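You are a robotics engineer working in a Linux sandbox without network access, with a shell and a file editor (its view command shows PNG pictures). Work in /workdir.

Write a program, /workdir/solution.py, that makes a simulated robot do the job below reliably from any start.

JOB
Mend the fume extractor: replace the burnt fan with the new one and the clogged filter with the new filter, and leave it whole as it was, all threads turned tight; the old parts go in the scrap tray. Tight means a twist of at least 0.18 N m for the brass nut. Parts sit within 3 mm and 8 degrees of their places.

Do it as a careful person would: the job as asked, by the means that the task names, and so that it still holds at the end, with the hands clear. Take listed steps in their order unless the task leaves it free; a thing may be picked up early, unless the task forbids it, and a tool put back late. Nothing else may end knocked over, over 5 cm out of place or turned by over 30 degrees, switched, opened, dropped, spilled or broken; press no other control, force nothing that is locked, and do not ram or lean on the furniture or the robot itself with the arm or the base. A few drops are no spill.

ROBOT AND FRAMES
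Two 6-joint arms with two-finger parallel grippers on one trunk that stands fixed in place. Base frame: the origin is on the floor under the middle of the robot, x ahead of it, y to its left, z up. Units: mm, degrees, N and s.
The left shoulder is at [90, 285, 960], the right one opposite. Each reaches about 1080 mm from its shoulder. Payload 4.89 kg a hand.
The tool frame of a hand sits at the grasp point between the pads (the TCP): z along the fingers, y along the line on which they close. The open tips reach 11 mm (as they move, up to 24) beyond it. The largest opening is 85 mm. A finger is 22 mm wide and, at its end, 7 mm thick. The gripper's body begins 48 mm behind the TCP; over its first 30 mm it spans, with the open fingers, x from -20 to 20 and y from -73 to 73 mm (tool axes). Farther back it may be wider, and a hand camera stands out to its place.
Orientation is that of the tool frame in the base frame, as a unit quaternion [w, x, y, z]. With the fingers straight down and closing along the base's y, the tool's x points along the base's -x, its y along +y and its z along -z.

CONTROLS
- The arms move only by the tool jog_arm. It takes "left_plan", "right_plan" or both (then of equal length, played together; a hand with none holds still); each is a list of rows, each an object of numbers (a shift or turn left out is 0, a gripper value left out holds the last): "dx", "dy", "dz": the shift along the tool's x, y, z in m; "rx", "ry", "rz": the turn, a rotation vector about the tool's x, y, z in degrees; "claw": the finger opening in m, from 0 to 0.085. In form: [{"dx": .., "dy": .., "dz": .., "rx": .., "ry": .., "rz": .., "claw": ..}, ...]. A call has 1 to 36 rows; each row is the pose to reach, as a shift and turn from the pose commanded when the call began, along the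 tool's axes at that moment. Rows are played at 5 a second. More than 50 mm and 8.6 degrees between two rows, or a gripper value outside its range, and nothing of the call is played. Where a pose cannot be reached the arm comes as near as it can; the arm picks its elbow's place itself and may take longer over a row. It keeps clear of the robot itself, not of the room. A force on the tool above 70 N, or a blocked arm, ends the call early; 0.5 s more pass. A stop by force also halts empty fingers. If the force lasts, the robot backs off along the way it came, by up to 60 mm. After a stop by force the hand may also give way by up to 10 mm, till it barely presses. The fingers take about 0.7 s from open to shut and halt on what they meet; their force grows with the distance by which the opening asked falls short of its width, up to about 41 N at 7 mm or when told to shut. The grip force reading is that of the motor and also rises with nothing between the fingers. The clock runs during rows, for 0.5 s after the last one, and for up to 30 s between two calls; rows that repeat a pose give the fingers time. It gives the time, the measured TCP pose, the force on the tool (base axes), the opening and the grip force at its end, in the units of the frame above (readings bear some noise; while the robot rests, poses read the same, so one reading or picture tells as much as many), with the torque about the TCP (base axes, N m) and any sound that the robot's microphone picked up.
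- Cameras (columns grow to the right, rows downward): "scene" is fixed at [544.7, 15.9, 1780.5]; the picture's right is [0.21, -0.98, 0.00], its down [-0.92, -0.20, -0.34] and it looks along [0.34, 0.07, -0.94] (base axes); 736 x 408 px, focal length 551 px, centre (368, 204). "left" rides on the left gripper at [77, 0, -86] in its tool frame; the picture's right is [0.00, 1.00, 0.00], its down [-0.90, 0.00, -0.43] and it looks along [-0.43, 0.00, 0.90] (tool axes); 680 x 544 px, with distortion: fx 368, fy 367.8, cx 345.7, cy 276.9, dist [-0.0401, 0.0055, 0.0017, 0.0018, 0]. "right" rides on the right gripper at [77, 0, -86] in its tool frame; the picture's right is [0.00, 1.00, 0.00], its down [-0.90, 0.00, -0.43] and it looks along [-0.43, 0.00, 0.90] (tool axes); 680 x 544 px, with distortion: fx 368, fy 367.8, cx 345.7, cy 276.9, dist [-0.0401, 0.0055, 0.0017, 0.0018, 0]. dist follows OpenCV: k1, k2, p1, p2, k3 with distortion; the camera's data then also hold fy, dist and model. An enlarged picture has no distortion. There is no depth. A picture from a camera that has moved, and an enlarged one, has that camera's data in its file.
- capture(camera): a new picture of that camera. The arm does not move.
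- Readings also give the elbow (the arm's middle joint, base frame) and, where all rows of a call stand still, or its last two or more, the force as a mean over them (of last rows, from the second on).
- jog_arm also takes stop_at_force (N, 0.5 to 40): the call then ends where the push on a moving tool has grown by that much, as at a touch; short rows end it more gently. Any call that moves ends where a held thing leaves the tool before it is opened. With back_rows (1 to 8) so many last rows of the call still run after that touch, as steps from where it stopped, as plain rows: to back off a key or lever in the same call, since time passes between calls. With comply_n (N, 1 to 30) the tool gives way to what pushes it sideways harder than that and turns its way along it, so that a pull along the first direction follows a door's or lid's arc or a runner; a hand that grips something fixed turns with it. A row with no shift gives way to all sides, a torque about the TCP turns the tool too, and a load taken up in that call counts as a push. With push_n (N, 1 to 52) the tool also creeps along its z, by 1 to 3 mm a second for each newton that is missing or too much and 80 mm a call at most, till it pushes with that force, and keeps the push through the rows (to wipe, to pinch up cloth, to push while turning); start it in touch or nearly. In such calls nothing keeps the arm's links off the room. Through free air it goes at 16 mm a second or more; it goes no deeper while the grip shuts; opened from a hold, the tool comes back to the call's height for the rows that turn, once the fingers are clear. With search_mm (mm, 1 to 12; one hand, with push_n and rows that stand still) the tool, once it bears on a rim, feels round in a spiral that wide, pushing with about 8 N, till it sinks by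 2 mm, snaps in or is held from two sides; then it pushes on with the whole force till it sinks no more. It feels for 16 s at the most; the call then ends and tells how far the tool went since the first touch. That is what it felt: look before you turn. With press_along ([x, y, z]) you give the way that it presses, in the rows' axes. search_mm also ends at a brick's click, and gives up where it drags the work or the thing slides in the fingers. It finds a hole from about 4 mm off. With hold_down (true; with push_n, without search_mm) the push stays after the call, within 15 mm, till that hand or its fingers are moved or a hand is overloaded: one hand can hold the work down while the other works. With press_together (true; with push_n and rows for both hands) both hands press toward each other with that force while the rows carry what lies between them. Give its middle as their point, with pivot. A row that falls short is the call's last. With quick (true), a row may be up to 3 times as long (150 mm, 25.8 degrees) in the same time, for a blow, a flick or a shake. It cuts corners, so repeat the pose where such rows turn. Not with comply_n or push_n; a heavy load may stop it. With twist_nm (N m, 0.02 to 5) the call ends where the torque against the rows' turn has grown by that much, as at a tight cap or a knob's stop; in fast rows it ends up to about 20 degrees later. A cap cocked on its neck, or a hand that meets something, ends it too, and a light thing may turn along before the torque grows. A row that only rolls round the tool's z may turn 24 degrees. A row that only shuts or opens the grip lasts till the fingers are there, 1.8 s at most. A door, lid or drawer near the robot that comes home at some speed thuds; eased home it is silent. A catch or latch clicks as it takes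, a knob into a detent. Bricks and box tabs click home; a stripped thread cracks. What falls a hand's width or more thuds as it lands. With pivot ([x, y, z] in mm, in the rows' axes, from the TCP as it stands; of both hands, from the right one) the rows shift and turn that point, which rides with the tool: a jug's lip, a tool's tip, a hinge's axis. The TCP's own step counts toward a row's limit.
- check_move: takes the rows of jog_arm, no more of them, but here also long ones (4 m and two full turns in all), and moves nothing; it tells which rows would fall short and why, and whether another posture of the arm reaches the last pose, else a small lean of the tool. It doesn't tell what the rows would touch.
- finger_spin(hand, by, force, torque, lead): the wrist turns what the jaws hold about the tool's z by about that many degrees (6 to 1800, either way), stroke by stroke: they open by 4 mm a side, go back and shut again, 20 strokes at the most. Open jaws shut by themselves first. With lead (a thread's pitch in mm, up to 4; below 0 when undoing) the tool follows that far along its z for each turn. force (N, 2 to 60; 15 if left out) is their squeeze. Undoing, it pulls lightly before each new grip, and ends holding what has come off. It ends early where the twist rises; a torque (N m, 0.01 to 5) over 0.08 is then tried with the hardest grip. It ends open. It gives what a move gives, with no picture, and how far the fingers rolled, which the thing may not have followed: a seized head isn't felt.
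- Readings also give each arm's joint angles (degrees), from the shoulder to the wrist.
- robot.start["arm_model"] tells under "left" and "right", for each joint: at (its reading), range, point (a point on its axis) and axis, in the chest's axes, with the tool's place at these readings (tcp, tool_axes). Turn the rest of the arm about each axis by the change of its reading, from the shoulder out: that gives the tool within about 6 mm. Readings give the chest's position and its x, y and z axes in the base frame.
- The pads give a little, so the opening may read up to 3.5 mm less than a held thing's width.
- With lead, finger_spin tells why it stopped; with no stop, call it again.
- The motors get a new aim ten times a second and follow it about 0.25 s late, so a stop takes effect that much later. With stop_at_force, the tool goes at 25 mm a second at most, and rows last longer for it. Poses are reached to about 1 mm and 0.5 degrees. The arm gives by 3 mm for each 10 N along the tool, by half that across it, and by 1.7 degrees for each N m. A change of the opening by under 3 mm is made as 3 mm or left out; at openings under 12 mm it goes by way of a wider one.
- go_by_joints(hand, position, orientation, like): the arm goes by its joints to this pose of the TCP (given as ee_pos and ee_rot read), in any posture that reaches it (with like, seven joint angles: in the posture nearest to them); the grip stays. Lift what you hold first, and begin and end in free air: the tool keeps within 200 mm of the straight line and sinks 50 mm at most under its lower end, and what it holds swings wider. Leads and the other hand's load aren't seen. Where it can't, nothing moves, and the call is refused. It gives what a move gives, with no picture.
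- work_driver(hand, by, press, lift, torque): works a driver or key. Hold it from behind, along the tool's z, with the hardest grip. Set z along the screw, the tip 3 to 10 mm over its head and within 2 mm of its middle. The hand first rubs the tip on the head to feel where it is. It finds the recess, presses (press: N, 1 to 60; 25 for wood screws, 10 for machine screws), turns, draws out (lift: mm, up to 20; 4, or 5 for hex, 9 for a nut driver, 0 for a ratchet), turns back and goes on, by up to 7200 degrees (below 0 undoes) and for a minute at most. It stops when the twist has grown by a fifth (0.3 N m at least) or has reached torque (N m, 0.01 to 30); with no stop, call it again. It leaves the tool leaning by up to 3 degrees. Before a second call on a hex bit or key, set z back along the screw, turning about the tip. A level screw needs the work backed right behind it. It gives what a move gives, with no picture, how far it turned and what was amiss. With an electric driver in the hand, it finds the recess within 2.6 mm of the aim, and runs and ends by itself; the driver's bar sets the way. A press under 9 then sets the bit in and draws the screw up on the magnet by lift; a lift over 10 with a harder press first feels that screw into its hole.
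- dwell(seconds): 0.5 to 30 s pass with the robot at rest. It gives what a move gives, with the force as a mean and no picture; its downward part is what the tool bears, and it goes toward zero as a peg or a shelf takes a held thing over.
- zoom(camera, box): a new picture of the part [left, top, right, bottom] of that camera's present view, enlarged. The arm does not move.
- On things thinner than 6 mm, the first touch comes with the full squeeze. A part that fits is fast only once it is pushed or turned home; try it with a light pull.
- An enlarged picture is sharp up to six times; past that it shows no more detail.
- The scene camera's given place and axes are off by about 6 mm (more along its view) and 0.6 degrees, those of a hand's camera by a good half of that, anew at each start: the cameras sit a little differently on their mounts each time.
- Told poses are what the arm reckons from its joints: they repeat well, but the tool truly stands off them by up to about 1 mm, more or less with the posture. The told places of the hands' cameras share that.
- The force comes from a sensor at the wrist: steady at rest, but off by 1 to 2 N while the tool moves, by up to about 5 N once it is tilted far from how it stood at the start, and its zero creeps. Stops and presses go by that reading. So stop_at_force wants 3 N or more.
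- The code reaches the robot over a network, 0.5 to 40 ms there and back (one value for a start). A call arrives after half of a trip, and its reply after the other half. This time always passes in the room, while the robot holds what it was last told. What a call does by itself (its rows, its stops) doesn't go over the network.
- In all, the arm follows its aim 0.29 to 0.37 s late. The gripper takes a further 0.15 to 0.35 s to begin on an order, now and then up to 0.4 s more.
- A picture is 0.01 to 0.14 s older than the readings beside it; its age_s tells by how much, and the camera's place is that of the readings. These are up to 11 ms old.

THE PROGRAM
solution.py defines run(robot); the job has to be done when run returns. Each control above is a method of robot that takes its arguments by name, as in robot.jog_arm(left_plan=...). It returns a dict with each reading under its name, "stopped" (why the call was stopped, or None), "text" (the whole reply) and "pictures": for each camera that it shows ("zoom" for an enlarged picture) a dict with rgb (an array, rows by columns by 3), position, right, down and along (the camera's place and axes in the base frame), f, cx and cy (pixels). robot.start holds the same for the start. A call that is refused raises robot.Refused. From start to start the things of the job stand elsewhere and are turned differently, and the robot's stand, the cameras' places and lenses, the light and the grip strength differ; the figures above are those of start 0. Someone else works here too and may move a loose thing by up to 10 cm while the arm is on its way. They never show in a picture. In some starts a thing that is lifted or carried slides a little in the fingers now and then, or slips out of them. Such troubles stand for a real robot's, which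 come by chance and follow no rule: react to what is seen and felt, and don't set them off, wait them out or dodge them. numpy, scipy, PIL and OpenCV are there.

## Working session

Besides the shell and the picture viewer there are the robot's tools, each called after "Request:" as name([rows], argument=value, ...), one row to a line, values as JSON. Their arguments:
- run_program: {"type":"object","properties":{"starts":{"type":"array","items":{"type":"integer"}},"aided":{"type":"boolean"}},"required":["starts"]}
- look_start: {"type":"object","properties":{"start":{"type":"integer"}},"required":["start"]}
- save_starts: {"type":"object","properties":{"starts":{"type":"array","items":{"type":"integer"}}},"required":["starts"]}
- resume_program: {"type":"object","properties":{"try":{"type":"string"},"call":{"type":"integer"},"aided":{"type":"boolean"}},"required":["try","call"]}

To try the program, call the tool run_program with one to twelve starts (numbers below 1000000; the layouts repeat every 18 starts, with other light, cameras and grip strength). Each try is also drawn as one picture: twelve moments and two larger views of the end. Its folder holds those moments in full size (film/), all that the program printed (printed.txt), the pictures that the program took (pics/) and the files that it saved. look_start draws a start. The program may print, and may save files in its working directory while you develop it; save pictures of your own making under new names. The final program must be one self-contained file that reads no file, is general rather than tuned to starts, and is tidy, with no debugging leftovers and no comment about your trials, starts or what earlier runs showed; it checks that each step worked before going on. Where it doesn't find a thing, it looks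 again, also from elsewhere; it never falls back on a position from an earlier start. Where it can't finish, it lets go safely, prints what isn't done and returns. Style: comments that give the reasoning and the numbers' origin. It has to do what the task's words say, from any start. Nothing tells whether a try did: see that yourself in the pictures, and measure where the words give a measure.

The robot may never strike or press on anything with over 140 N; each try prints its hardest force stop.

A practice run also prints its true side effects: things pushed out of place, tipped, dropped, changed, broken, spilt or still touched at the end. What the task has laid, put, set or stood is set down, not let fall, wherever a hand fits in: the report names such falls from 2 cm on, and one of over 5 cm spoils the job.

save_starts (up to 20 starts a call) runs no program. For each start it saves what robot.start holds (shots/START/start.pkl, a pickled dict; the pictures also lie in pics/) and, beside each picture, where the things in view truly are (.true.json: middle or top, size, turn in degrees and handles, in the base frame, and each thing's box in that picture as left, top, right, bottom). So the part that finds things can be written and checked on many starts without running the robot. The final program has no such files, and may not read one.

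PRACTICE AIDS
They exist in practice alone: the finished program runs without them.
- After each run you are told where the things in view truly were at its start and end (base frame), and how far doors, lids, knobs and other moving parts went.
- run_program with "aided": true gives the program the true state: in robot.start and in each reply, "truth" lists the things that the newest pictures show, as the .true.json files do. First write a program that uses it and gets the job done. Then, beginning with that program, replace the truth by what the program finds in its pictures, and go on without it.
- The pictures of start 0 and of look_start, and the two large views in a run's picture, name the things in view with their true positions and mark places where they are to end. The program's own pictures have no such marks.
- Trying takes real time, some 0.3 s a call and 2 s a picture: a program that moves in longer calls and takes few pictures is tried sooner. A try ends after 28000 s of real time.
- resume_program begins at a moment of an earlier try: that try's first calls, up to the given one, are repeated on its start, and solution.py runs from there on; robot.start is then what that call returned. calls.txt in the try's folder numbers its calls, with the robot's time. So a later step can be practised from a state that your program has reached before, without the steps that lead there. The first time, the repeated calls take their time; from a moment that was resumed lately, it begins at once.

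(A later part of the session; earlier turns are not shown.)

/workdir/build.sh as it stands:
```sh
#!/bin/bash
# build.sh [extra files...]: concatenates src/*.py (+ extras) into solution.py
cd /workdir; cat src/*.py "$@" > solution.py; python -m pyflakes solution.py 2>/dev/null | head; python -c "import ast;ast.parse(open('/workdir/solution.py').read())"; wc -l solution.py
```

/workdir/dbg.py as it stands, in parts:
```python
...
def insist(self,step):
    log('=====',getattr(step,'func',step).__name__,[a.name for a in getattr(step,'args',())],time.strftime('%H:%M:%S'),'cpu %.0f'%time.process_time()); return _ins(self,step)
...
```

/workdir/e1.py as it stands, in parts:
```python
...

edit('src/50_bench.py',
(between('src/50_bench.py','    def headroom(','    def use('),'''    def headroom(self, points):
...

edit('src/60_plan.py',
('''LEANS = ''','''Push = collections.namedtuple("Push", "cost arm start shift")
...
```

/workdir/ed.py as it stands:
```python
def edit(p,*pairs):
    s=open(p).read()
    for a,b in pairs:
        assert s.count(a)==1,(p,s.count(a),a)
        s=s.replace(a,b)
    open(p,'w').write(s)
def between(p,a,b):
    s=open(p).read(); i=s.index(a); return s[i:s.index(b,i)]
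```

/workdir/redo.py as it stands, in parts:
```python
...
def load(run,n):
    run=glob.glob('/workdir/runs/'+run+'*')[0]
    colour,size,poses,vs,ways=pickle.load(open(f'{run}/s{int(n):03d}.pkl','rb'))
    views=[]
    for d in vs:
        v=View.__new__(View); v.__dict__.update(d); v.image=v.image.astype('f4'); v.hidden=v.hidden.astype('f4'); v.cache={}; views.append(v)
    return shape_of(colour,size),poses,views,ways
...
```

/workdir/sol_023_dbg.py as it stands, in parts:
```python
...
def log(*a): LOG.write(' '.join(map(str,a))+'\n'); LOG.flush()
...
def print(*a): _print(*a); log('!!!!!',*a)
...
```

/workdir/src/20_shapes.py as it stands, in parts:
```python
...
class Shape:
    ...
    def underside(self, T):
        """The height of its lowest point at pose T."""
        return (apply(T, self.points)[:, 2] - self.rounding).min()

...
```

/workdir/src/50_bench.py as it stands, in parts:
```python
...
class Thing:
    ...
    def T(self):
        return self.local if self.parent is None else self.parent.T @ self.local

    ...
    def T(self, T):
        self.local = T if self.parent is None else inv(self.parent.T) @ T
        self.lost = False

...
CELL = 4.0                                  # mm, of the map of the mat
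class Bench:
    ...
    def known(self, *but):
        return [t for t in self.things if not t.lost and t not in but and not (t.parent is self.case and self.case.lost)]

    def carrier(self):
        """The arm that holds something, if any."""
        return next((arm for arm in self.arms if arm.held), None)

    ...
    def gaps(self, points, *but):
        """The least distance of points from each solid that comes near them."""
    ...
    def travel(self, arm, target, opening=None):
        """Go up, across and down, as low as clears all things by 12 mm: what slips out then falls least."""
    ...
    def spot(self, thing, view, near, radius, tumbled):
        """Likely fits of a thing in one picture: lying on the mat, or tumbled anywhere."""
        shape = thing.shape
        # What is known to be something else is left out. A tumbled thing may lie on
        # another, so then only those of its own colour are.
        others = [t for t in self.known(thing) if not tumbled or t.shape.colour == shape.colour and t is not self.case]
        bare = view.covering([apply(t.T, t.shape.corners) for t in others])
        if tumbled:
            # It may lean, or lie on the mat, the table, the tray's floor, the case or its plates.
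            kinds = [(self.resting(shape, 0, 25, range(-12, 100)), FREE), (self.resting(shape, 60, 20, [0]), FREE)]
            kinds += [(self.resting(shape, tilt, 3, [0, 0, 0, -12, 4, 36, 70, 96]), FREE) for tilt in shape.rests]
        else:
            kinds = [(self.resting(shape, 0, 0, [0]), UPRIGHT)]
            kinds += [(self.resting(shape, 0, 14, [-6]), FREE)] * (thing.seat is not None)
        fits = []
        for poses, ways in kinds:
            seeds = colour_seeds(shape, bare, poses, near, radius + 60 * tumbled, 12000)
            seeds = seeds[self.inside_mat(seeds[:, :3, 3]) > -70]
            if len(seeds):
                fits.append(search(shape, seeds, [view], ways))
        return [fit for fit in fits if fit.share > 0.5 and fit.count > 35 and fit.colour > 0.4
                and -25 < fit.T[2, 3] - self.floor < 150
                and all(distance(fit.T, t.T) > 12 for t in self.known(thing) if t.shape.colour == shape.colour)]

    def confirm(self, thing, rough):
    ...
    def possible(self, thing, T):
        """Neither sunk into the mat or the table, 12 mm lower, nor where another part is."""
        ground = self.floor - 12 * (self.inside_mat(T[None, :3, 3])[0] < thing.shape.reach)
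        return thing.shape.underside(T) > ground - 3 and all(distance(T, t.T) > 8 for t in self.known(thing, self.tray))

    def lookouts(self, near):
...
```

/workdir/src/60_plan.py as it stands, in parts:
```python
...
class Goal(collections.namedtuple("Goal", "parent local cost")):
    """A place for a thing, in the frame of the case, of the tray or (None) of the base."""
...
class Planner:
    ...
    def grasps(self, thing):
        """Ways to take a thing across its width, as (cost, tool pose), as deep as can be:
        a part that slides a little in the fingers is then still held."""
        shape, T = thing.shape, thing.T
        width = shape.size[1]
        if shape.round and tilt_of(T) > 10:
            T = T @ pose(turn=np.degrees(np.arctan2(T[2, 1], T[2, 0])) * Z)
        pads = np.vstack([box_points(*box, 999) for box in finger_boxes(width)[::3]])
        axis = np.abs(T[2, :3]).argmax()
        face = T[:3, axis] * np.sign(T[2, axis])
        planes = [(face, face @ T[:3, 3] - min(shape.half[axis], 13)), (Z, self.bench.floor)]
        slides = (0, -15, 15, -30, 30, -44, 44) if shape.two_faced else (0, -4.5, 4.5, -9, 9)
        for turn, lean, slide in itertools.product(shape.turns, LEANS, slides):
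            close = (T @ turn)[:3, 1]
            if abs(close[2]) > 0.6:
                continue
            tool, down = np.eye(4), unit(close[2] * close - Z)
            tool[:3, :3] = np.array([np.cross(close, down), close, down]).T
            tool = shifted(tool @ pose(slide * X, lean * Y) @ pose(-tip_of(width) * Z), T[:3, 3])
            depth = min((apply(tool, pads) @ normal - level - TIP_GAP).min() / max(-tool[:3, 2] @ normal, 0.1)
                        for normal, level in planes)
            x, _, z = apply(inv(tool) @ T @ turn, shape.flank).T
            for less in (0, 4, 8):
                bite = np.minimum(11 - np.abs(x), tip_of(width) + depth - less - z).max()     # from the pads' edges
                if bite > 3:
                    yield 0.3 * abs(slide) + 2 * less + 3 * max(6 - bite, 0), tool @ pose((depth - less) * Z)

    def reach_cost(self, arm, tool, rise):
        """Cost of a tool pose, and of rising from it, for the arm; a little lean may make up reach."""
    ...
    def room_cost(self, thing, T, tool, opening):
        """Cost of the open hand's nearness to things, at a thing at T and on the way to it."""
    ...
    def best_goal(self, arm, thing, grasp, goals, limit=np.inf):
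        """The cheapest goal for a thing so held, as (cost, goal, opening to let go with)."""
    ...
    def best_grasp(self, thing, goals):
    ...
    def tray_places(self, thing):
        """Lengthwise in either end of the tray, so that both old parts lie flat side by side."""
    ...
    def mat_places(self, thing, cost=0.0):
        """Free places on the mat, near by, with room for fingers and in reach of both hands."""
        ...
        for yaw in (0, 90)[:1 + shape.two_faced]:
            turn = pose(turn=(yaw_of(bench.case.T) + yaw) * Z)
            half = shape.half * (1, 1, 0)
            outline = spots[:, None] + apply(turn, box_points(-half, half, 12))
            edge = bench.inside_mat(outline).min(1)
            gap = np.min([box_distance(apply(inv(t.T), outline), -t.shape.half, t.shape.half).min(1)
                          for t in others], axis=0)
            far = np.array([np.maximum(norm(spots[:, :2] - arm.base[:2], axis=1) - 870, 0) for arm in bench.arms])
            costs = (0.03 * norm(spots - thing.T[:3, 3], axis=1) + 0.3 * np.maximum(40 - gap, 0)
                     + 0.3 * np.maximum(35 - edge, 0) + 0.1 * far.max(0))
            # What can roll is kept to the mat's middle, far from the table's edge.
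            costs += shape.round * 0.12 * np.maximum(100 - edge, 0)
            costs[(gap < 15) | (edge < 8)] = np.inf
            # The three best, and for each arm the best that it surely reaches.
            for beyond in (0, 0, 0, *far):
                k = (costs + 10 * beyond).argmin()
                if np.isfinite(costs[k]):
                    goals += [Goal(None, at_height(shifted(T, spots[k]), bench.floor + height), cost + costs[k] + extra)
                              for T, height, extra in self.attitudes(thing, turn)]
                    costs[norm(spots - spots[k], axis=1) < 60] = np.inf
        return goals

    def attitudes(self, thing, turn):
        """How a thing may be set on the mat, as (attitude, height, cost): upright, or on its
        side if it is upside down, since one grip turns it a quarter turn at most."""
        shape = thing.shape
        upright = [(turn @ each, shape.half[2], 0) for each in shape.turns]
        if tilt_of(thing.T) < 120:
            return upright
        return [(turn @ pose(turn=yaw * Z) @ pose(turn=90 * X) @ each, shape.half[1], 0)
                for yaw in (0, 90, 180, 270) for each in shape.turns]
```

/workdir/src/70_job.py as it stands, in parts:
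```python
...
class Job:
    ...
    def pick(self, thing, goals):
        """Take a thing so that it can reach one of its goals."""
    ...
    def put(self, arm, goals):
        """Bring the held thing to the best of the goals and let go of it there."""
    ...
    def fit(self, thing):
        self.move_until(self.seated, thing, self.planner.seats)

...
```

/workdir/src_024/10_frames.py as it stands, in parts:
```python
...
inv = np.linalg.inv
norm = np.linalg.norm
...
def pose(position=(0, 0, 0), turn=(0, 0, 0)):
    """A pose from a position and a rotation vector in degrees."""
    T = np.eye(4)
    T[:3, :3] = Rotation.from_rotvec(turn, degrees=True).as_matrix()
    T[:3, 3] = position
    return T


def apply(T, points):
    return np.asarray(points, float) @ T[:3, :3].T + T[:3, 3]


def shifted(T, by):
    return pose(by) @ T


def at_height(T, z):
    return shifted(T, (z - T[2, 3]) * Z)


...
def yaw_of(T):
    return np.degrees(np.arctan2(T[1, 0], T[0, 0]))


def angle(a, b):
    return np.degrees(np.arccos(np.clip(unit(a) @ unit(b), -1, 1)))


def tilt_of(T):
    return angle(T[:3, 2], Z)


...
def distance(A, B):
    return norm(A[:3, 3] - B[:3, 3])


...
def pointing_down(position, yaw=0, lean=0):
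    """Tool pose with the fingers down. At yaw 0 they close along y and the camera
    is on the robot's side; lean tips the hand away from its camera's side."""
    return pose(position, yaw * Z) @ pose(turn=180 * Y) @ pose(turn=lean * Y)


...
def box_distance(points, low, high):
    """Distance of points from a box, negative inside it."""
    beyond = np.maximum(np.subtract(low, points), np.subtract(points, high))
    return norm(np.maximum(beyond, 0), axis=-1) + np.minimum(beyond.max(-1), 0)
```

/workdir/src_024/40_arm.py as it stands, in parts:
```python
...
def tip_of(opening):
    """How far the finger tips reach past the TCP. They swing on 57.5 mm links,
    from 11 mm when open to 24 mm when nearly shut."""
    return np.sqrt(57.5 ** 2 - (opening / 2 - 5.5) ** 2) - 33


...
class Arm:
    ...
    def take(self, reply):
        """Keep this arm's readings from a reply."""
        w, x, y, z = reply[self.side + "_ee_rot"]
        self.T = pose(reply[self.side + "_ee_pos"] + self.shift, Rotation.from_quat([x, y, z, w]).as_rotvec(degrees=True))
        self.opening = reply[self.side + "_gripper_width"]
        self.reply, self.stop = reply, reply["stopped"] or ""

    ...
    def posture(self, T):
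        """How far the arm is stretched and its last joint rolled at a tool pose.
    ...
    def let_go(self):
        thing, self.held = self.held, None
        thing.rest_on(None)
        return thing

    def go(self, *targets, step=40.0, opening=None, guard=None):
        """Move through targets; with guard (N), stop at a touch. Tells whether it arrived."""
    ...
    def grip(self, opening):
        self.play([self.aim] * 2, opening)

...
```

```bash
cd /workdir && cat > e2.py <<'EOF'
from ed import *
edit('src/50_bench.py',
('''                and -25 < fit.T[2, 3] - self.floor < 150
                and all(distance(fit.T, t.T) > 12 for t in self.known(thing) if t.shape.colour == shape.colour)]
''','''                and -25 < fit.T[2, 3] - self.floor < 150 and not self.taken(thing, fit.T)]
'''),
('''        """Neither sunk into the mat or the table, 12 mm lower, nor where another part is."""
''','''        """A thing cannot be sunk into the mat or, beside it, into the table 12 mm lower."""
'''),
('''ground - 3 and all(distance(T, t.T) > 8 for t in self.known(thing, self.tray))
''','''ground - 3 and not self.taken(thing, T)

    def taken(self, thing, T):
        """Is another part of its kind known to be at T?"""
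        return any(distance(T, t.T) < 10 for t in self.known(thing) if t.shape.size[0] == thing.shape.size[0])
'''))
EOF
python e2.py
cat > inj.py <<'EOF'


# ---- development only: drops at random, like the room's own ----
DROP=0.42; _S={'due':None,'t':0,'cpu':0}; TRUTH={}
_hold=Arm.hold
def hold(self,thing):
    _hold(self,thing)
    rng=_S.setdefault('rng',np.random.default_rng(int(self.robot.start['pictures']['scene']['rgb'].sum())))
    _S['due']=_S['t']+rng.uniform(2.5,14) if rng.random()<DROP else None; _S['arm']=self
Arm.hold=hold
class Spy:
    def __init__(s,r): s.r=r
    def __getattr__(s,k):
        a=getattr(s.r,k)
        if k not in('capture','jog_arm','finger_spin'): return a
        def f(**kw):
            arm=_S.get('arm'); now=_S['t']+time.process_time()-_S['cpu']
            if k=='jog_arm' and _S['due'] and arm.held and arm.side+'_plan' in kw and 'claw' not in kw[arm.side+'_plan'][0]:
                rows=kw[arm.side+'_plan']; n=max(int((_S['due']-now)/0.2),0)
                if n<len(rows):
                    _S['due']=None; w=(arm.held.shape.size[1]+5)/1000
                    rows=[dict(r,claw=w) if i>=n else r for i,r in enumerate(rows[:n+3])]
                    if n==0: rows=[dict(dx=0,claw=w)]*2+rows[:1]
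                    r=a(**{**kw,arm.side+'_plan':rows}); arm.take(r)
                    log('>>>>> drop',arm.held.name,brief(arm.held.T))
                    r=dict(a(**{arm.side+'_plan':[dict(dx=0,claw=0)]*2})); r['stopped']='the held thing left the tool'
                    _S.update(t=r['t'],cpu=time.process_time()); return r
            r=a(**kw); _S.update(t=r.get('t',now),cpu=time.process_time())
            if k=='capture':
                t=r.get('truth') or []
                TRUTH['last']=t.get('things',t) if isinstance(t,dict) else t
            return r
        return f
_hunt=Bench.hunt
def hunt(self,thing,*a,**k):
    try: return _hunt(self,thing,*a,**k)
    finally:
        if self.surveyed:
            log('   HUNTED #%d'%_n[0],thing.name,'LOST' if thing.lost else brief(thing.T),'TRUE',[(t['centre'],t.get('yaw'),t.get('tilt')) for t in TRUTH.get('last',[]) if thing.name.split()[-1] in t['name'] and (thing.name.split()[0] in t['name'] or 'nut' in t['name'] or len(thing.name.split())==1) and (thing.lost or norm(t['centre']-thing.T[:3,3])<40)])
Bench.hunt=hunt
_bp=Planner.best_push
def best_push(self,thing):
    t0=time.time(); p=_bp(self,thing); log('  PUSH',thing.name,'cost %.1f'%p.cost,p.arm and p.arm.side,brief(p.start),p.shift,'%.1fs'%(time.time()-t0)); return p
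Planner.best_push=best_push
_run=run
def run(robot): _run(Spy(robot))
EOF
cat > off.py <<'EOF'
# offline bench for planner tests
import glob,pickle,time,sys
for f in sorted(glob.glob('/workdir/src/*.py')): exec(open(f).read())
np.set_printoptions(precision=1,suppress=True,linewidth=200)
def brief(T): return 'None' if T is None else '%s y%.1f t%.1f'%(T[:3,3],yaw_of(T),tilt_of(T))
class R:
    start=pickle.load(open(sorted(glob.glob('/workdir/shots/*/start.pkl'))[0],'rb'))
def make(cx=817,cy=-50):
    job=Job(R); b=job.bench; b.floor=762
    b.case.T=pose((cx,cy,780),-90*Z)
    for t in b.stack: t.lost=False
    b.tray.T=pose((cx+20,cy-270,774),-90*Z); b.new_filter.T=pose((cx+32,cy+181,770),-90*Z); b.new_fan.T=pose((cx-90,cy+296,772),-90*Z)
    steps=np.arange(-130,131)*CELL; b.mat_corner=np.array([cx,cy])+steps[0]
    g=np.stack(np.meshgrid(steps,steps,indexing='ij'),-1)
    b.mat=(-box_distance(g,(-165,-410),(95,410))).astype('f4'); b.surveyed=True
    return job,b,job.planner
def lay(b,t,x,y,turn,rise=0):
    t.parent=None; T=pose((b.case.T[0,3]+x,b.case.T[1,3]+y,0))@turn; t.T=at_height(T,b.floor-t.shape.underside(T)+rise)
def show(p,t,goals):
    t0=time.time(); pl=p.best_grasp(t,goals)
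    if pl.arm is None:
        t1=time.time(); q=p.best_push(t); print(t.name,brief(t.T),'no grip %.1fs; push'%(t1-t0),'%.0f'%q.cost,q.arm and q.arm.side,brief(q.start),q.shift,'%.1fs'%(time.time()-t1)); return
    c,g,o=p.best_goal(pl.arm,t,pl.grasp,goals)
    print(t.name,brief(t.T),'cost %.0f'%pl.cost,pl.arm.side,pl.opening,'lean %.0f'%angle((t.T@pl.grasp)[:3,2],-Z),'tip',apply(pl.grasp,tip_of(t.shape.size[1])*Z),'->',brief(g.T),'lean %.0f'%angle((g.T@pl.grasp)[:3,2],-Z),'%.1fs'%(time.time()-t0))
    return g
if __name__=='__main__':
  for c in ((817,-50),(867,50),(667,100)):
    job,b,p=make(*c); print(c)
    for n in b.nuts:
        g=show(p,n,p.mat_places(n)); n.parent=None; n.T=g.T
    for t in (b.grille,b.old_filter,b.duct,b.old_fan):
        g=show(p,t,p.mat_places(t) if t in (b.grille,b.duct) else p.tray_places(t)+p.mat_places(t,30)); t.parent=None; t.T=g.T
    job,b,p=make(*c); n=b.nuts[0]
    for tilt in (180,90,45):
        lay(b,n,-100,20,pose(turn=30*Z)@pose(turn=tilt*X)); show(p,n,p.mat_places(n))
    for tilt in (180,90):
        lay(b,b.new_fan,-100,-120,pose(turn=30*Z)@pose(turn=tilt*X)); show(p,b.new_fan,p.mat_places(b.new_fan))
    job,b,p=make(*c); t=b.grille
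    lay(b,t,-48-19,10,pose(turn=-90*Z)@pose(turn=47*X)); print(b.gaps(apply(t.T,t.shape.points),t).min()); show(p,t,p.mat_places(t))
    lay(b,t,-48-31,10,pose(turn=-90*Z)); show(p,t,p.mat_places(t))
    lay(b,t,-48-60,10,pose(turn=-90*Z)@pose(turn=90*X)); show(p,t,p.mat_places(t))
EOF
ls shots | head -3; python off.py
```

```text
0
1
10
(817, -50)
first nut [817.  -95.  865.5] y-90.0 t0.0 cost 17 right 38 lean 0 tip [ 0.   0.  -5.3] -> [757.   85.  769.5] y-90.0 t0.0 lean 0 0.6s
second nut [817.   -5.  865.5] y-90.0 t0.0 cost 20 left 38 lean 0 tip [ 0.   0.  -5.3] -> [712.   -5.  769.5] y-90.0 t0.0 lean 0 1.0s
grille [817. -50. 853.] y-90.0 t0.0 cost 16 right 68 lean 0 tip [ 0.   0.  -2.8] -> [ 712. -170.  767.] y-90.0 t0.0 lean 0 0.1s
clogged filter [817. -50. 840.] y-90.0 t0.0 cost 22 right 68 lean 0 tip [ 0.   0.  -5.8] -> [ 837. -284.  774.] y-90.0 t0.0 lean 0 2.8s
duct [817. -50. 825.] y-90.0 t0.0 cost 25 right 68 lean 0 tip [ 0.   0.  -4.8] -> [697. 145. 769.] y-90.0 t0.0 lean 0 0.2s
burnt fan [817. -50. 808.] y-90.0 t0.0 cost 17 right 62 lean 0 tip [ 0.   0.  -7.8] -> [ 837. -387.  776.] y-90.0 t0.0 lean 0 1.5s
first nut [717.  -30.  769.5] y30.0 t180.0 no grip 5.3s; push -60 left [708.5 -61.9 789.2] y165.0 t180.0 [16.8 62.8  0. ] 0.6s
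first nut [717. -30. 775.] y30.0 t90.0 no grip 2.4s; push -60 left [707.7 -64.8 789.2] y165.0 t180.0 [16.8 62.8  0. ] 0.4s
first nut [717.  -30.  772.3] y30.0 t45.0 cost 57 left 38 lean 10 tip [-0.  -4.5  2.3] -> [757.   85.  769.5] y0.0 t0.0 lean 55 4.3s
new fan [ 717. -170.  772.] y30.0 t180.0 cost 56 right 62 lean 45 tip [0.  4.5 0. ] -> [ 712. -185.  787.] y180.0 t90.0 lean 45 11.6s
new fan [ 717. -170.  787.] y30.0 t90.0 cost 57 right 62 lean 55 tip [-0.  -1.8 -2.6] -> [ 712. -185.  772.] y180.0 t0.0 lean 35 4.4s
0.36263160397152205
grille [750.  -40.  785.1] y-90.0 t47.0 no grip 0.0s; push -17 left [ 750.  -118.   800.9] y180.0 t180.0 [ 0. 65.  0.] 2.1s
grille [738. -40. 767.] y-90.0 t0.0 no grip 1.5s; push -26 left [ 738.  -118.   789.2] y180.0 t180.0 [ 0. 65.  0.] 2.0s
grille [709. -40. 790.] y-90.0 t90.0 no grip 0.0s; push -112 left [736.  -40.  834.2] y90.0 t180.0 [-65.   0.   0.] 0.2s
(867, 50)
first nut [867.    5.  865.5] y-90.0 t0.0 cost 25 left 38 lean 5 tip [-0.   0.4 -4.3] -> [777.  -70.  769.5] y-90.0 t0.0 lean 5 1.0s
second nut [867.   95.  865.5] y-90.0 t0.0 cost 20 left 38 lean 0 tip [ 0.   0.  -5.3] -> [762.   80.  769.5] y-90.0 t0.0 lean 0 0.5s
grille [867.  50. 853.] y-90.0 t0.0 cost 22 left 68 lean 0 tip [ 0.   0.  -2.8] -> [762. 215. 767.] y-90.0 t0.0 lean 0 0.1s
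clogged filter [867.  50. 840.] y-90.0 t0.0 cost 41 right 68 lean 17 tip [-0.8  0.  -2.6] -> [ 887. -184.  774.] y-90.0 t0.0 lean 17 4.4s
duct [867.  50. 825.] y-90.0 t0.0 cost 28 left 68 lean 5 tip [ 0.3  0.  -3.8] -> [ 762. -175.  769.] y-90.0 t0.0 lean 5 0.2s
burnt fan [867.  50. 808.] y-90.0 t0.0 cost 33 right 62 lean 10 tip [ 3.5  0.  -5.9] -> [ 887. -287.  776.] y-90.0 t0.0 lean 10 2.9s
first nut [767.   70.  769.5] y30.0 t180.0 no grip 4.9s; push -60 left [758.5  38.1 789.2] y165.0 t180.0 [16.8 62.8  0. ] 0.5s
first nut [767.  70. 775.] y30.0 t90.0 no grip 2.5s; push -60 left [757.7  35.2 789.2] y165.0 t180.0 [16.8 62.8  0. ] 0.4s
first nut [767.   70.  772.3] y30.0 t45.0 cost 64 right 38 lean 10 tip [-0.  -4.5  2.3] -> [777.  -70.  769.5] y-150.0 t0.0 lean 55 4.5s
new fan [767. -70. 772.] y30.0 t180.0 cost 54 right 62 lean 45 tip [0.  4.5 0. ] -> [762. -85. 787.] y180.0 t90.0 lean 45 11.4s
new fan [767. -70. 787.] y30.0 t90.0 cost 55 right 62 lean 55 tip [ 0.  -1.8 -2.6] -> [762. -85. 772.] y180.0 t0.0 lean 35 4.4s
0.36263160397152205
grille [800.   60.  785.1] y-90.0 t47.0 no grip 0.0s; push -17 left [800.  -18.  800.9] y180.0 t180.0 [ 0. 65.  0.] 2.1s
grille [788.  60. 767.] y-90.0 t0.0 no grip 1.4s; push -26 left [788.  -18.  789.2] y180.0 t180.0 [ 0. 65.  0.] 2.0s
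grille [759.  60. 790.] y-90.0 t90.0 no grip 0.0s; push -112 left [786.   60.  834.2] y90.0 t180.0 [-65.   0.   0.] 0.2s
(667, 100)
first nut [667.   55.  865.5] y-90.0 t0.0 cost 17 left 38 lean 0 tip [ 0.   0.  -5.3] -> [607.  235.  769.5] y-90.0 t0.0 lean 0 1.1s
second nut [667.  145.  865.5] y-90.0 t0.0 cost 19 left 38 lean 0 tip [ 0.   0.  -5.3] -> [637.  -20.  769.5] y-90.0 t0.0 lean 0 1.2s
grille [667. 100. 853.] y-90.0 t0.0 cost 13 left 68 lean 0 tip [ 0.   0.  -2.8] -> [ 562. -110.  767.] y-90.0 t0.0 lean 0 0.1s
clogged filter [667. 100. 840.] y-90.0 t0.0 cost 22 left 68 lean 0 tip [ 0.   0.  -5.8] -> [ 687. -134.  774.] y-90.0 t0.0 lean 0 4.6s
duct [667. 100. 825.] y-90.0 t0.0 cost 13 left 68 lean 0 tip [ 0.   0.  -4.8] -> [562. 100. 769.] y-90.0 t0.0 lean 0 0.1s
burnt fan [667. 100. 808.] y-90.0 t0.0 cost 17 right 62 lean 0 tip [ 0.   0.  -7.8] -> [ 687. -237.  776.] y-90.0 t0.0 lean 0 1.9s
first nut [567.  120.  769.5] y30.0 t180.0 no grip 5.2s; push -60 left [558.5  88.1 789.2] y165.0 t180.0 [16.8 62.8  0. ] 0.5s
first nut [567. 120. 775.] y30.0 t90.0 no grip 2.4s; push -60 left [557.7  85.2 789.2] y165.0 t180.0 [16.8 62.8  0. ] 0.4s
first nut [567.  120.  772.3] y30.0 t45.0 cost 56 left 38 lean 10 tip [-0.  -4.5  2.3] -> [607.  235.  769.5] y0.0 t0.0 lean 55 5.0s
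new fan [567. -20. 772.] y30.0 t180.0 cost 54 right 62 lean 35 tip [ 0.  -1.   1.5] -> [562. -35. 787.] y-90.0 t90.0 lean 55 11.9s
new fan [567. -20. 787.] y30.0 t90.0 cost 55 right 62 lean 55 tip [-0.  -1.8 -2.6] -> [562. -35. 772.] y180.0 t0.0 lean 35 5.0s
0.36263160397152205
grille [600.  110.  785.1] y-90.0 t47.0 no grip 0.0s; push -17 left [600.   32.  800.9] y180.0 t180.0 [ 0. 65.  0.] 2.1s
grille [588. 110. 767.] y-90.0 t0.0 no grip 1.6s; push -26 left [588.   32.  789.2] y180.0 t180.0 [ 0. 65.  0.] 1.9s
grille [559. 110. 790.] y-90.0 t90.0 no grip 0.0s; push -112 left [586.  110.  834.2] y90.0 t180.0 [-65.   0.   0.] 0.1s
```

```bash
cd /workdir && cat > e3.py <<'EOF'
from ed import *
edit('src/60_plan.py',
('if shape.round and tilt_of(T) > 10:','if shape.round and 10 < tilt_of(T) < 170:'),
('(0, -4.5, 4.5, -9, 9)','(0, -3.5, 3.5, -7, 7)'),
('tool @ pose(slide * X, lean * Y) @ pose(-tip_of(width) * Z), T[:3, 3])','tool @ pose(turn=lean * Y) @ pose(slide * X - tip_of(width) * Z), T[:3, 3])'),
('''                     + 0.3 * np.maximum(35 - edge, 0) + 0.1 * far.max(0))
            # What can roll is kept to the mat's middle, far from the table's edge.
            costs += shape.round * 0.12 * np.maximum(100 - edge, 0)
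''','''                     + 0.3 * np.maximum(35 - edge, 0))
            # A nut leaves over the case's end: if it slips, it rolls along the mat, not off the table.
            costs += 0.1 * (np.abs(apply(inv(bench.case.T), spots)[:, 1]) if shape.round else far.max(0))
'''),
('''                    goals += [Goal(None, at_height(shifted(T, spots[k]), bench.floor + height), cost + costs[k] + extra)
                              for T, height, extra in self.attitudes(thing, turn)]
''','''                    goals += [Goal(None, T @ each, cost + costs[k] + extra) for each in shape.turns
                              for T, extra in attitudes]
'''),
('''                if np.isfinite(costs[k]):
''','''                if np.isfinite(costs[k]):
                    attitudes = self.attitudes(thing, at_height(shifted(turn, spots[k]), bench.floor))
'''))
s=open('src/60_plan.py').read(); s=s[:s.index('    def attitudes(')]
s+='''    def attitudes(self, thing, spot):
        """How a thing may be set on a spot of the mat, as (pose, cost).

        One grip turns it a quarter turn at most, so from upside down it goes by way of its
        side. Where it has no room to be turned, it is moved just as it lies."""
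        half, quarters = thing.shape.half, round(tilt_of(thing.T) / 90.5)
        poses = [(spot @ pose(half[2] * Z), 0)] * (quarters < 2)
        poses += [(spot @ pose(half[2] * Z, 180 * X), 80)] * (quarters == 2)
        for yaw in range(0, 360, 90) if quarters else ():
            # The pads' corners may touch down 3 mm before it does. The next grip comes from its top's side.
            T = spot @ pose((half[1] + 3) * Z, yaw * Z) @ pose(turn=90 * X)
            grips = [pointing_down(T[:3, 3], yaw_of(T) + 90 * side, 45 * side) @ pose(-15 * Z) for side in (-1, 1)]
            onward = min(self.reach_cost(arm, tool, 20) + self.room_cost(thing, T, tool, round(2 * half[1]) + 12)
                         for arm in self.bench.arms for tool in grips)
            poses += [(T, onward + 30 * (quarters == 1))] * (onward < 99)
        return poses
'''
open('src/60_plan.py','w').write(s)
EOF
python e3.py; cat >> off.py <<'EOF'
    T=pose((700,0,775),20*Z)@pose(turn=90*X); print(T[:3,2],[-pointing_down(T[:3,3],yaw_of(T)+90*s,45*s)[:3,2]*10 for s in (-1,1)])
EOF
python off.py | cut -c1-190
```

```text
(817, -50)
first nut [817.  -95.  865.5] y-90.0 t0.0 cost 18 right 38 lean 0 tip [ 0.   0.  -5.3] -> [ 817.  -170.   769.5] y-90.0 t0.0 lean 0 0.8s
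second nut [817.   -5.  865.5] y-90.0 t0.0 cost 18 left 38 lean 0 tip [ 0.   0.  -5.3] -> [817.  250.  769.5] y-90.0 t0.0 lean 0 1.0s
grille [817. -50. 853.] y-90.0 t0.0 cost 12 right 68 lean 0 tip [ 0.   0.  -2.8] -> [712. 115. 767.] y-90.0 t0.0 lean 0 0.1s
clogged filter [817. -50. 840.] y-90.0 t0.0 cost 22 right 68 lean 0 tip [ 0.   0.  -5.8] -> [ 837. -284.  774.] y-90.0 t0.0 lean 0 2.7s
duct [817. -50. 825.] y-90.0 t0.0 cost 13 right 68 lean 0 tip [ 0.   0.  -4.8] -> [712. -50. 769.] y-90.0 t0.0 lean 0 0.1s
burnt fan [817. -50. 808.] y-90.0 t0.0 cost 17 right 62 lean 0 tip [ 0.   0.  -7.8] -> [ 837. -387.  776.] y-90.0 t0.0 lean 0 1.6sTraceback (most recent call last):
  File "/workdir/off.py", line 35, in <module>
    lay(b,n,-100,20,pose(turn=30*Z)@pose(turn=tilt*X)); show(p,n,p.mat_places(n))
                                                                 ~~~~~~~~~~~~^^^
  File "<string>", line 195, in mat_places
  File "<string>", line 215, in attitudes
TypeError: can't multiply sequence by non-int of type 'numpy.bool'
```

```bash
cd /workdir && cat > e4.py <<'EOF'
from ed import *
edit('src/60_plan.py',
('''            poses += [(T, onward + 30 * (quarters == 1))] * (onward < 99)
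''','''            if onward < 99:
                poses.append((T, onward + 30 * (quarters == 1)))
'''),
('''            costs = (0.03 * norm(spots - thing.T[:3, 3], axis=1) + 0.3 * np.maximum(40 - gap, 0)
                     + 0.3 * np.maximum(35 - edge, 0))
            # A nut leaves over the case's end: if it slips, it rolls along the mat, not off the table.
            costs += 0.1 * (np.abs(apply(inv(bench.case.T), spots)[:, 1]) if shape.round else far.max(0))
''','''            way = norm(spots - thing.T[:3, 3], axis=1)
            costs = 0.03 * way + 0.3 * np.maximum(40 - gap, 0) + 0.3 * np.maximum(35 - edge, 0)
            # A nut leaves over the case's near end: if it slips, it rolls along the mat, not off the table.
            costs += 0.1 * (np.abs(apply(inv(bench.case.T), spots)[:, 1]) + 0.4 * way if shape.round else far.max(0))
'''))
EOF
python e4.py; python off.py | cut -c1-190
```

```text
(817, -50)
first nut [817.  -95.  865.5] y-90.0 t0.0 cost 23 right 38 lean 0 tip [ 0.   0.  -5.3] -> [ 817.  -170.   769.5] y-90.0 t0.0 lean 0 0.8s
second nut [817.   -5.  865.5] y-90.0 t0.0 cost 25 left 38 lean 0 tip [ 0.   0.  -5.3] -> [772.   85.  769.5] y-90.0 t0.0 lean 0 0.9s
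grille [817. -50. 853.] y-90.0 t0.0 cost 16 right 68 lean 0 tip [ 0.   0.  -2.8] -> [ 712. -170.  767.] y-90.0 t0.0 lean 0 0.1s
clogged filter [817. -50. 840.] y-90.0 t0.0 cost 22 right 68 lean 0 tip [ 0.   0.  -5.8] -> [ 837. -284.  774.] y-90.0 t0.0 lean 0 2.7s
duct [817. -50. 825.] y-90.0 t0.0 cost 13 right 68 lean 0 tip [ 0.   0.  -4.8] -> [712. -20. 769.] y-90.0 t0.0 lean 0 0.1s
burnt fan [817. -50. 808.] y-90.0 t0.0 cost 17 right 62 lean 0 tip [ 0.   0.  -7.8] -> [ 837. -387.  776.] y-90.0 t0.0 lean 0 1.6s
first nut [717.  -30.  769.5] y30.0 t180.0 cost 97 left 38 lean 0 tip [-0.   0.   5.3] -> [712.  -35.  769.5] y30.0 t180.0 lean 0 7.3s
first nut [717. -30. 775.] y30.0 t90.0 cost 84 left 38 lean 10 tip [-0.  -8.9 -2. ] -> [757.  85. 778.] y0.0 t90.0 lean 10 4.6s
first nut [717.  -30.  772.3] y30.0 t45.0 cost 80 left 38 lean 10 tip [-0.  -4.5  5.4] -> [757.   85.  769.5] y0.0 t0.0 lean 55 8.8s
new fan [ 717. -170.  772.] y30.0 t180.0 cost 80 right 62 lean 45 tip [ 0. -0.  0.] -> [ 712. -185.  790.] y180.0 t90.0 lean 45 11.6s
new fan [ 717. -170.  787.] y30.0 t90.0 cost 57 right 62 lean 55 tip [-0.  -1.8 -2.6] -> [ 712. -185.  772.] y180.0 t0.0 lean 35 7.3s
0.36263160397152205
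grille [750.  -40.  785.1] y-90.0 t47.0 no grip 0.0s; push -17 left [ 750.  -118.   800.9] y180.0 t180.0 [ 0. 65.  0.] 2.1s
grille [738. -40. 767.] y-90.0 t0.0 no grip 1.5s; push -26 left [ 738.  -118.   789.2] y180.0 t180.0 [ 0. 65.  0.] 2.1s
grille [709. -40. 790.] y-90.0 t90.0 no grip 0.0s; push -112 left [736.  -40.  834.2] y90.0 t180.0 [-65.   0.   0.] 0.2s
[ 0.3 -0.9  0. ] [array([-2.4,  6.6,  7.1]), array([-2.4,  6.6,  7.1])]
(867, 50)
first nut [867.    5.  865.5] y-90.0 t0.0 cost 30 right 38 lean 5 tip [-0.3  0.2 -4.3] -> [867.  -70.  769.5] y-90.0 t0.0 lean 5 1.6s
second nut [867.   95.  865.5] y-90.0 t0.0 cost 25 left 38 lean 0 tip [ 0.   0.  -5.3] -> [822.  185.  769.5] y-90.0 t0.0 lean 0 0.6s
grille [867.  50. 853.] y-90.0 t0.0 cost 15 left 68 lean 0 tip [ 0.   0.  -2.8] -> [ 762. -115.  767.] y-90.0 t0.0 lean 0 0.1s
clogged filter [867.  50. 840.] y-90.0 t0.0 cost 41 right 68 lean 17 tip [-0.8  0.  -2.6] -> [ 887. -184.  774.] y-90.0 t0.0 lean 17 4.6s
duct [867.  50. 825.] y-90.0 t0.0 cost 15 left 68 lean 0 tip [ 0.   0.  -4.8] -> [762.  50. 769.] y-90.0 t0.0 lean 0 0.1s
burnt fan [867.  50. 808.] y-90.0 t0.0 cost 33 right 62 lean 10 tip [ 2.5  0.  -5.9] -> [ 887. -287.  776.] y-90.0 t0.0 lean 10 3.1s
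first nut [767.   70.  769.5] y30.0 t180.0 cost 97 left 38 lean 0 tip [-0.   0.   5.3] -> [762.   65.  769.5] y30.0 t180.0 lean 0 7.1s
first nut [767.  70. 775.] y30.0 t90.0 cost 83 left 38 lean 10 tip [-0.  -8.9 -2. ] -> [762. 125. 778.] y0.0 t90.0 lean 10 4.7s
first nut [767.   70.  772.3] y30.0 t45.0 cost 79 left 38 lean 10 tip [-0.  -4.5  5.4] -> [807.  185.  769.5] y30.0 t0.0 lean 55 7.7s
new fan [767. -70. 772.] y30.0 t180.0 cost 78 right 62 lean 45 tip [ 0. -0.  0.] -> [762. -85. 790.] y180.0 t90.0 lean 45 10.4s
new fan [767. -70. 787.] y30.0 t90.0 cost 55 right 62 lean 55 tip [ 0.  -1.8 -2.6] -> [762. -85. 772.] y180.0 t0.0 lean 35 6.8s
0.36263160397152205
grille [800.   60.  785.1] y-90.0 t47.0 no grip 0.0s; push -17 left [800.  -18.  800.9] y180.0 t180.0 [ 0. 65.  0.] 2.2s
grille [788.  60. 767.] y-90.0 t0.0 no grip 1.3s; push -26 left [788.  -18.  789.2] y180.0 t180.0 [ 0. 65.  0.] 2.0s
grille [759.  60. 790.] y-90.0 t90.0 no grip 0.0s; push -112 left [786.   60.  834.2] y90.0 t180.0 [-65.   0.   0.] 0.2s
[ 0.3 -0.9  0. ] [array([-2.4,  6.6,  7.1]), array([-2.4,  6.6,  7.1])]
(667, 100)
first nut [667.   55.  865.5] y-90.0 t0.0 cost 23 left 38 lean 0 tip [ 0.   0.  -5.3] -> [667.  -20.  769.5] y-90.0 t0.0 lean 0 1.3s
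second nut [667.  145.  865.5] y-90.0 t0.0 cost 25 left 38 lean 0 tip [ 0.   0.  -5.3] -> [622.  235.  769.5] y-90.0 t0.0 lean 0 1.1s
grille [667. 100. 853.] y-90.0 t0.0 cost 12 right 68 lean 0 tip [ 0.   0.  -2.8] -> [562. -65. 767.] y-90.0 t0.0 lean 0 0.1s
clogged filter [667. 100. 840.] y-90.0 t0.0 cost 22 left 68 lean 0 tip [ 0.   0.  -5.8] -> [ 687. -134.  774.] y-90.0 t0.0 lean 0 4.4s
duct [667. 100. 825.] y-90.0 t0.0 cost 13 left 68 lean 0 tip [ 0.   0.  -4.8] -> [562. 100. 769.] y-90.0 t0.0 lean 0 0.1s
burnt fan [667. 100. 808.] y-90.0 t0.0 cost 17 right 62 lean 0 tip [ 0.   0.  -7.8] -> [ 687. -237.  776.] y-90.0 t0.0 lean 0 2.0s
first nut [567.  120.  769.5] y30.0 t180.0 cost 97 left 38 lean 0 tip [-0.  -0.   5.3] -> [562.  115.  769.5] y30.0 t180.0 lean 0 7.4s
first nut [567. 120. 775.] y30.0 t90.0 cost 83 left 38 lean 10 tip [-0.  -8.9 -2. ] -> [562. 175. 778.] y0.0 t90.0 lean 10 4.9s
first nut [567.  120.  772.3] y30.0 t45.0 cost 79 left 38 lean 10 tip [-0.  -4.5  5.4] -> [607.  235.  769.5] y0.0 t0.0 lean 55 10.5s
new fan [567. -20. 772.] y30.0 t180.0 cost 76 right 62 lean 35 tip [ 0.  -1.   1.5] -> [562. -35. 790.] y-90.0 t90.0 lean 55 12.9s
new fan [567. -20. 787.] y30.0 t90.0 cost 55 right 62 lean 55 tip [-0.  -1.8 -2.6] -> [562. -35. 772.] y180.0 t0.0 lean 35 8.6s
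0.36263160397152205
grille [600.  110.  785.1] y-90.0 t47.0 no grip 0.0s; push -17 left [600.   32.  800.9] y180.0 t180.0 [ 0. 65.  0.] 2.0s
grille [588. 110. 767.] y-90.0 t0.0 no grip 1.5s; push -26 left [588.   32.  789.2] y180.0 t180.0 [ 0. 65.  0.] 2.0s
grille [559. 110. 790.] y-90.0 t90.0 no grip 0.0s; push -112 left [586.  110.  834.2] y90.0 t180.0 [-65.   0.   0.] 0.2s
[ 0.3 -0.9  0. ] [array([-2.4,  6.6,  7.1]), array([-2.4,  6.6,  7.1])]
```

```bash
cd /workdir && cat > e5.py <<'EOF'
from ed import *
edit('src/60_plan.py',
('''            costs += 0.1 * (np.abs(apply(inv(bench.case.T), spots)[:, 1]) + 0.4 * way if shape.round else far.max(0))
''','''            if shape.round and thing.T[2, 3] > bench.floor + 60:
                costs += 0.1 * np.abs(apply(inv(bench.case.T), spots)[:, 1]) + 0.04 * way
            else:
                costs += 0.1 * far.max(0)
'''),
('''            # A nut leaves over the case's near end: if it slips, it rolls along the mat, not off the table.
            if shape.round and thing.T[2, 3] > bench.floor + 60:
''','''            if shape.round and thing.T[2, 3] > bench.floor + 60:
                # A nut leaves over the case's near end: if it slips, it rolls along the mat, not off the table.
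'''),
('''        poses += [(spot @ pose(half[2] * Z, 180 * X), 80)] * (quarters == 2)
''','''        if quarters == 2 and distance(spot, thing.T) > 50:
            poses.append((spot @ pose(half[2] * Z, 180 * X), 150))
'''),
('90 * side, 45 * side)','90 * side, -45 * side)'),
('onward + 30 * (quarters == 1)','onward + 100 * (quarters == 1)'))
EOF
python e5.py; python off.py | cut -c1-190 | grep -E 't180|t90|t45|^\('
```

```text
(817, -50)
first nut [717.  -30.  769.5] y30.0 t180.0 cost 104 right 38 lean 45 tip [ 0.   7.4 -2.5] -> [712.  40. 778.] y-0.0 t90.0 lean 45 8.9s
first nut [717. -30. 775.] y30.0 t90.0 cost 143 left 38 lean 10 tip [-0.  -8.9 -2. ] -> [ 712. -155.  778.] y0.0 t90.0 lean 10 5.0s
first nut [717.  -30.  772.3] y30.0 t45.0 cost 68 left 38 lean 10 tip [-0.  -4.5  5.4] -> [712.   40.  769.5] y-30.0 t0.0 lean 55 8.7s
new fan [ 717. -170.  772.] y30.0 t180.0 cost 85 right 62 lean 45 tip [ 0. -0.  0.] -> [ 712. -245.  790.] y0.0 t90.0 lean 45 11.8s
new fan [ 717. -170.  787.] y30.0 t90.0 cost 57 right 62 lean 55 tip [-0.  -1.8 -2.6] -> [ 712. -185.  772.] y180.0 t0.0 lean 35 7.0s
grille [750.  -40.  785.1] y-90.0 t47.0 no grip 0.0s; push -17 left [ 750.  -118.   800.9] y180.0 t180.0 [ 0. 65.  0.] 2.1s
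grille [738. -40. 767.] y-90.0 t0.0 no grip 1.4s; push -26 left [ 738.  -118.   789.2] y180.0 t180.0 [ 0. 65.  0.] 2.0s
grille [709. -40. 790.] y-90.0 t90.0 no grip 0.0s; push -112 left [736.  -40.  834.2] y90.0 t180.0 [-65.   0.   0.] 0.1s
(867, 50)
first nut [767.   70.  769.5] y30.0 t180.0 cost 96 left 38 lean 45 tip [ 6.4 -3.7 -2.5] -> [747. 125. 778.] y-0.0 t90.0 lean 45 7.6s
first nut [767.  70. 775.] y30.0 t90.0 cost 143 left 38 lean 10 tip [-0.  -8.9 -2. ] -> [762. -70. 778.] y0.0 t90.0 lean 10 5.0s
first nut [767.   70.  772.3] y30.0 t45.0 cost 68 left 38 lean 10 tip [-0.  -4.5  5.4] -> [747.  125.  769.5] y-30.0 t0.0 lean 55 7.4s
new fan [767. -70. 772.] y30.0 t180.0 cost 82 right 62 lean 45 tip [ 0. -0.  0.] -> [ 762. -145.  790.] y0.0 t90.0 lean 45 9.7s
new fan [767. -70. 787.] y30.0 t90.0 cost 55 right 62 lean 55 tip [ 0.  -1.8 -2.6] -> [762. -85. 772.] y180.0 t0.0 lean 35 6.6s
grille [800.   60.  785.1] y-90.0 t47.0 no grip 0.0s; push -17 left [800.  -18.  800.9] y180.0 t180.0 [ 0. 65.  0.] 2.0s
grille [788.  60. 767.] y-90.0 t0.0 no grip 1.2s; push -26 left [788.  -18.  789.2] y180.0 t180.0 [ 0. 65.  0.] 1.8s
grille [759.  60. 790.] y-90.0 t90.0 no grip 0.0s; push -112 left [786.   60.  834.2] y90.0 t180.0 [-65.   0.   0.] 0.1s
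(667, 100)
first nut [567.  120.  769.5] y30.0 t180.0 cost 103 right 38 lean 45 tip [ 0.   7.4 -2.5] -> [562. 175. 778.] y-0.0 t90.0 lean 45 8.6s
first nut [567. 120. 775.] y30.0 t90.0 cost 143 left 38 lean 10 tip [-0.  -8.9 -2. ] -> [562. -20. 778.] y0.0 t90.0 lean 10 5.1s
first nut [567.  120.  772.3] y30.0 t45.0 cost 68 left 38 lean 10 tip [-0.  -4.5  5.4] -> [562.  235.  769.5] y-30.0 t0.0 lean 55 9.4s
new fan [567. -20. 772.] y30.0 t180.0 cost 79 left 62 lean 45 tip [ 0. -0.  0.] -> [562. -95. 790.] y0.0 t90.0 lean 45 12.2s
new fan [567. -20. 787.] y30.0 t90.0 cost 55 right 62 lean 55 tip [-0.  -1.8 -2.6] -> [562. -35. 772.] y180.0 t0.0 lean 35 8.6s
grille [600.  110.  785.1] y-90.0 t47.0 no grip 0.0s; push -17 left [600.   32.  800.9] y180.0 t180.0 [ 0. 65.  0.] 2.0s
grille [588. 110. 767.] y-90.0 t0.0 no grip 1.4s; push -26 left [588.   32.  789.2] y180.0 t180.0 [ 0. 65.  0.] 1.9s
grille [559. 110. 790.] y-90.0 t90.0 no grip 0.0s; push -112 left [586.  110.  834.2] y90.0 t180.0 [-65.   0.   0.] 0.1s
```

```bash
cd /workdir && cat > flip.py <<'EOF'


# ---- development only: awkward places on purpose ----
DROP=0
def _run(robot):
    job=Job(robot); b=job.bench; p=job.planner
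    def only(thing,goals):
        def step():
            if not b.carrier(): job.pick(thing,goals)
            job.put(b.carrier(),goals())
        job.insist(step)
    def front(x,y,z): # rel. to the case, robot's axes
        return np.array([b.case.T[0,3]+x,b.case.T[1,3]+y,b.floor+z])
    def mend(thing,what):
        log('>>>>> test',what); thing.lost=True
        job.insist(job.find_lost); job.insist(functools.partial(job.park,thing)); b.hunt(thing); log('>>>>> done',what)
    def flip(thing,y):
        h=thing.shape.half
        only(thing,lambda:[Goal(None,pose(front(-110,y,h[1]+3),yaw*Z)@pose(turn=90*X)@e,0) for yaw in(0,180) for e in thing.shape.turns])
        b.hunt(thing)
        only(thing,lambda:[Goal(None,pose(front(-110,y,h[2]+3),yaw*Z)@pose(turn=180*X),0) for yaw in range(0,360,15)])
        mend(thing,'upside down '+thing.name)
    def drop(thing,x,y,z,tilt=0):
        job.insist(lambda:job.pick(thing,lambda:p.mat_places(thing))); arm=b.carrier()
        Ts=[pose(front(x,y,z),tilt*Y)@pose(turn=yaw*Z)@inv(thing.local) for yaw in(90,-90)]
        T=min(Ts,key=lambda T:abs(arm.posture(T).roll)); b.travel(arm,T); arm.let_go(); arm.grip(thing.shape.size[1]+14); arm.go(shifted(arm.aim,40*Z))
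    job.insist(b.survey); mode=int(robot.start['pictures']['scene']['rgb'].sum())%2
    try:
        if mode==0: flip(b.new_fan,200)
        job.insist(functools.partial(job.park,b.nuts[0]))
        if mode==1: flip(b.nuts[0],-30)
        f=b.new_filter
        drop(f,-62,10,70); mend(f,'leaning')
        drop(f,-80,-10,60); mend(f,'close')
        drop(f,-95,0,62,-75); mend(f,'edge')
    except GiveUp as e: print('GAVE UP',e)
EOF
./build.sh dbg.py inj.py flip.py
```

```text
2045 solution.py
```

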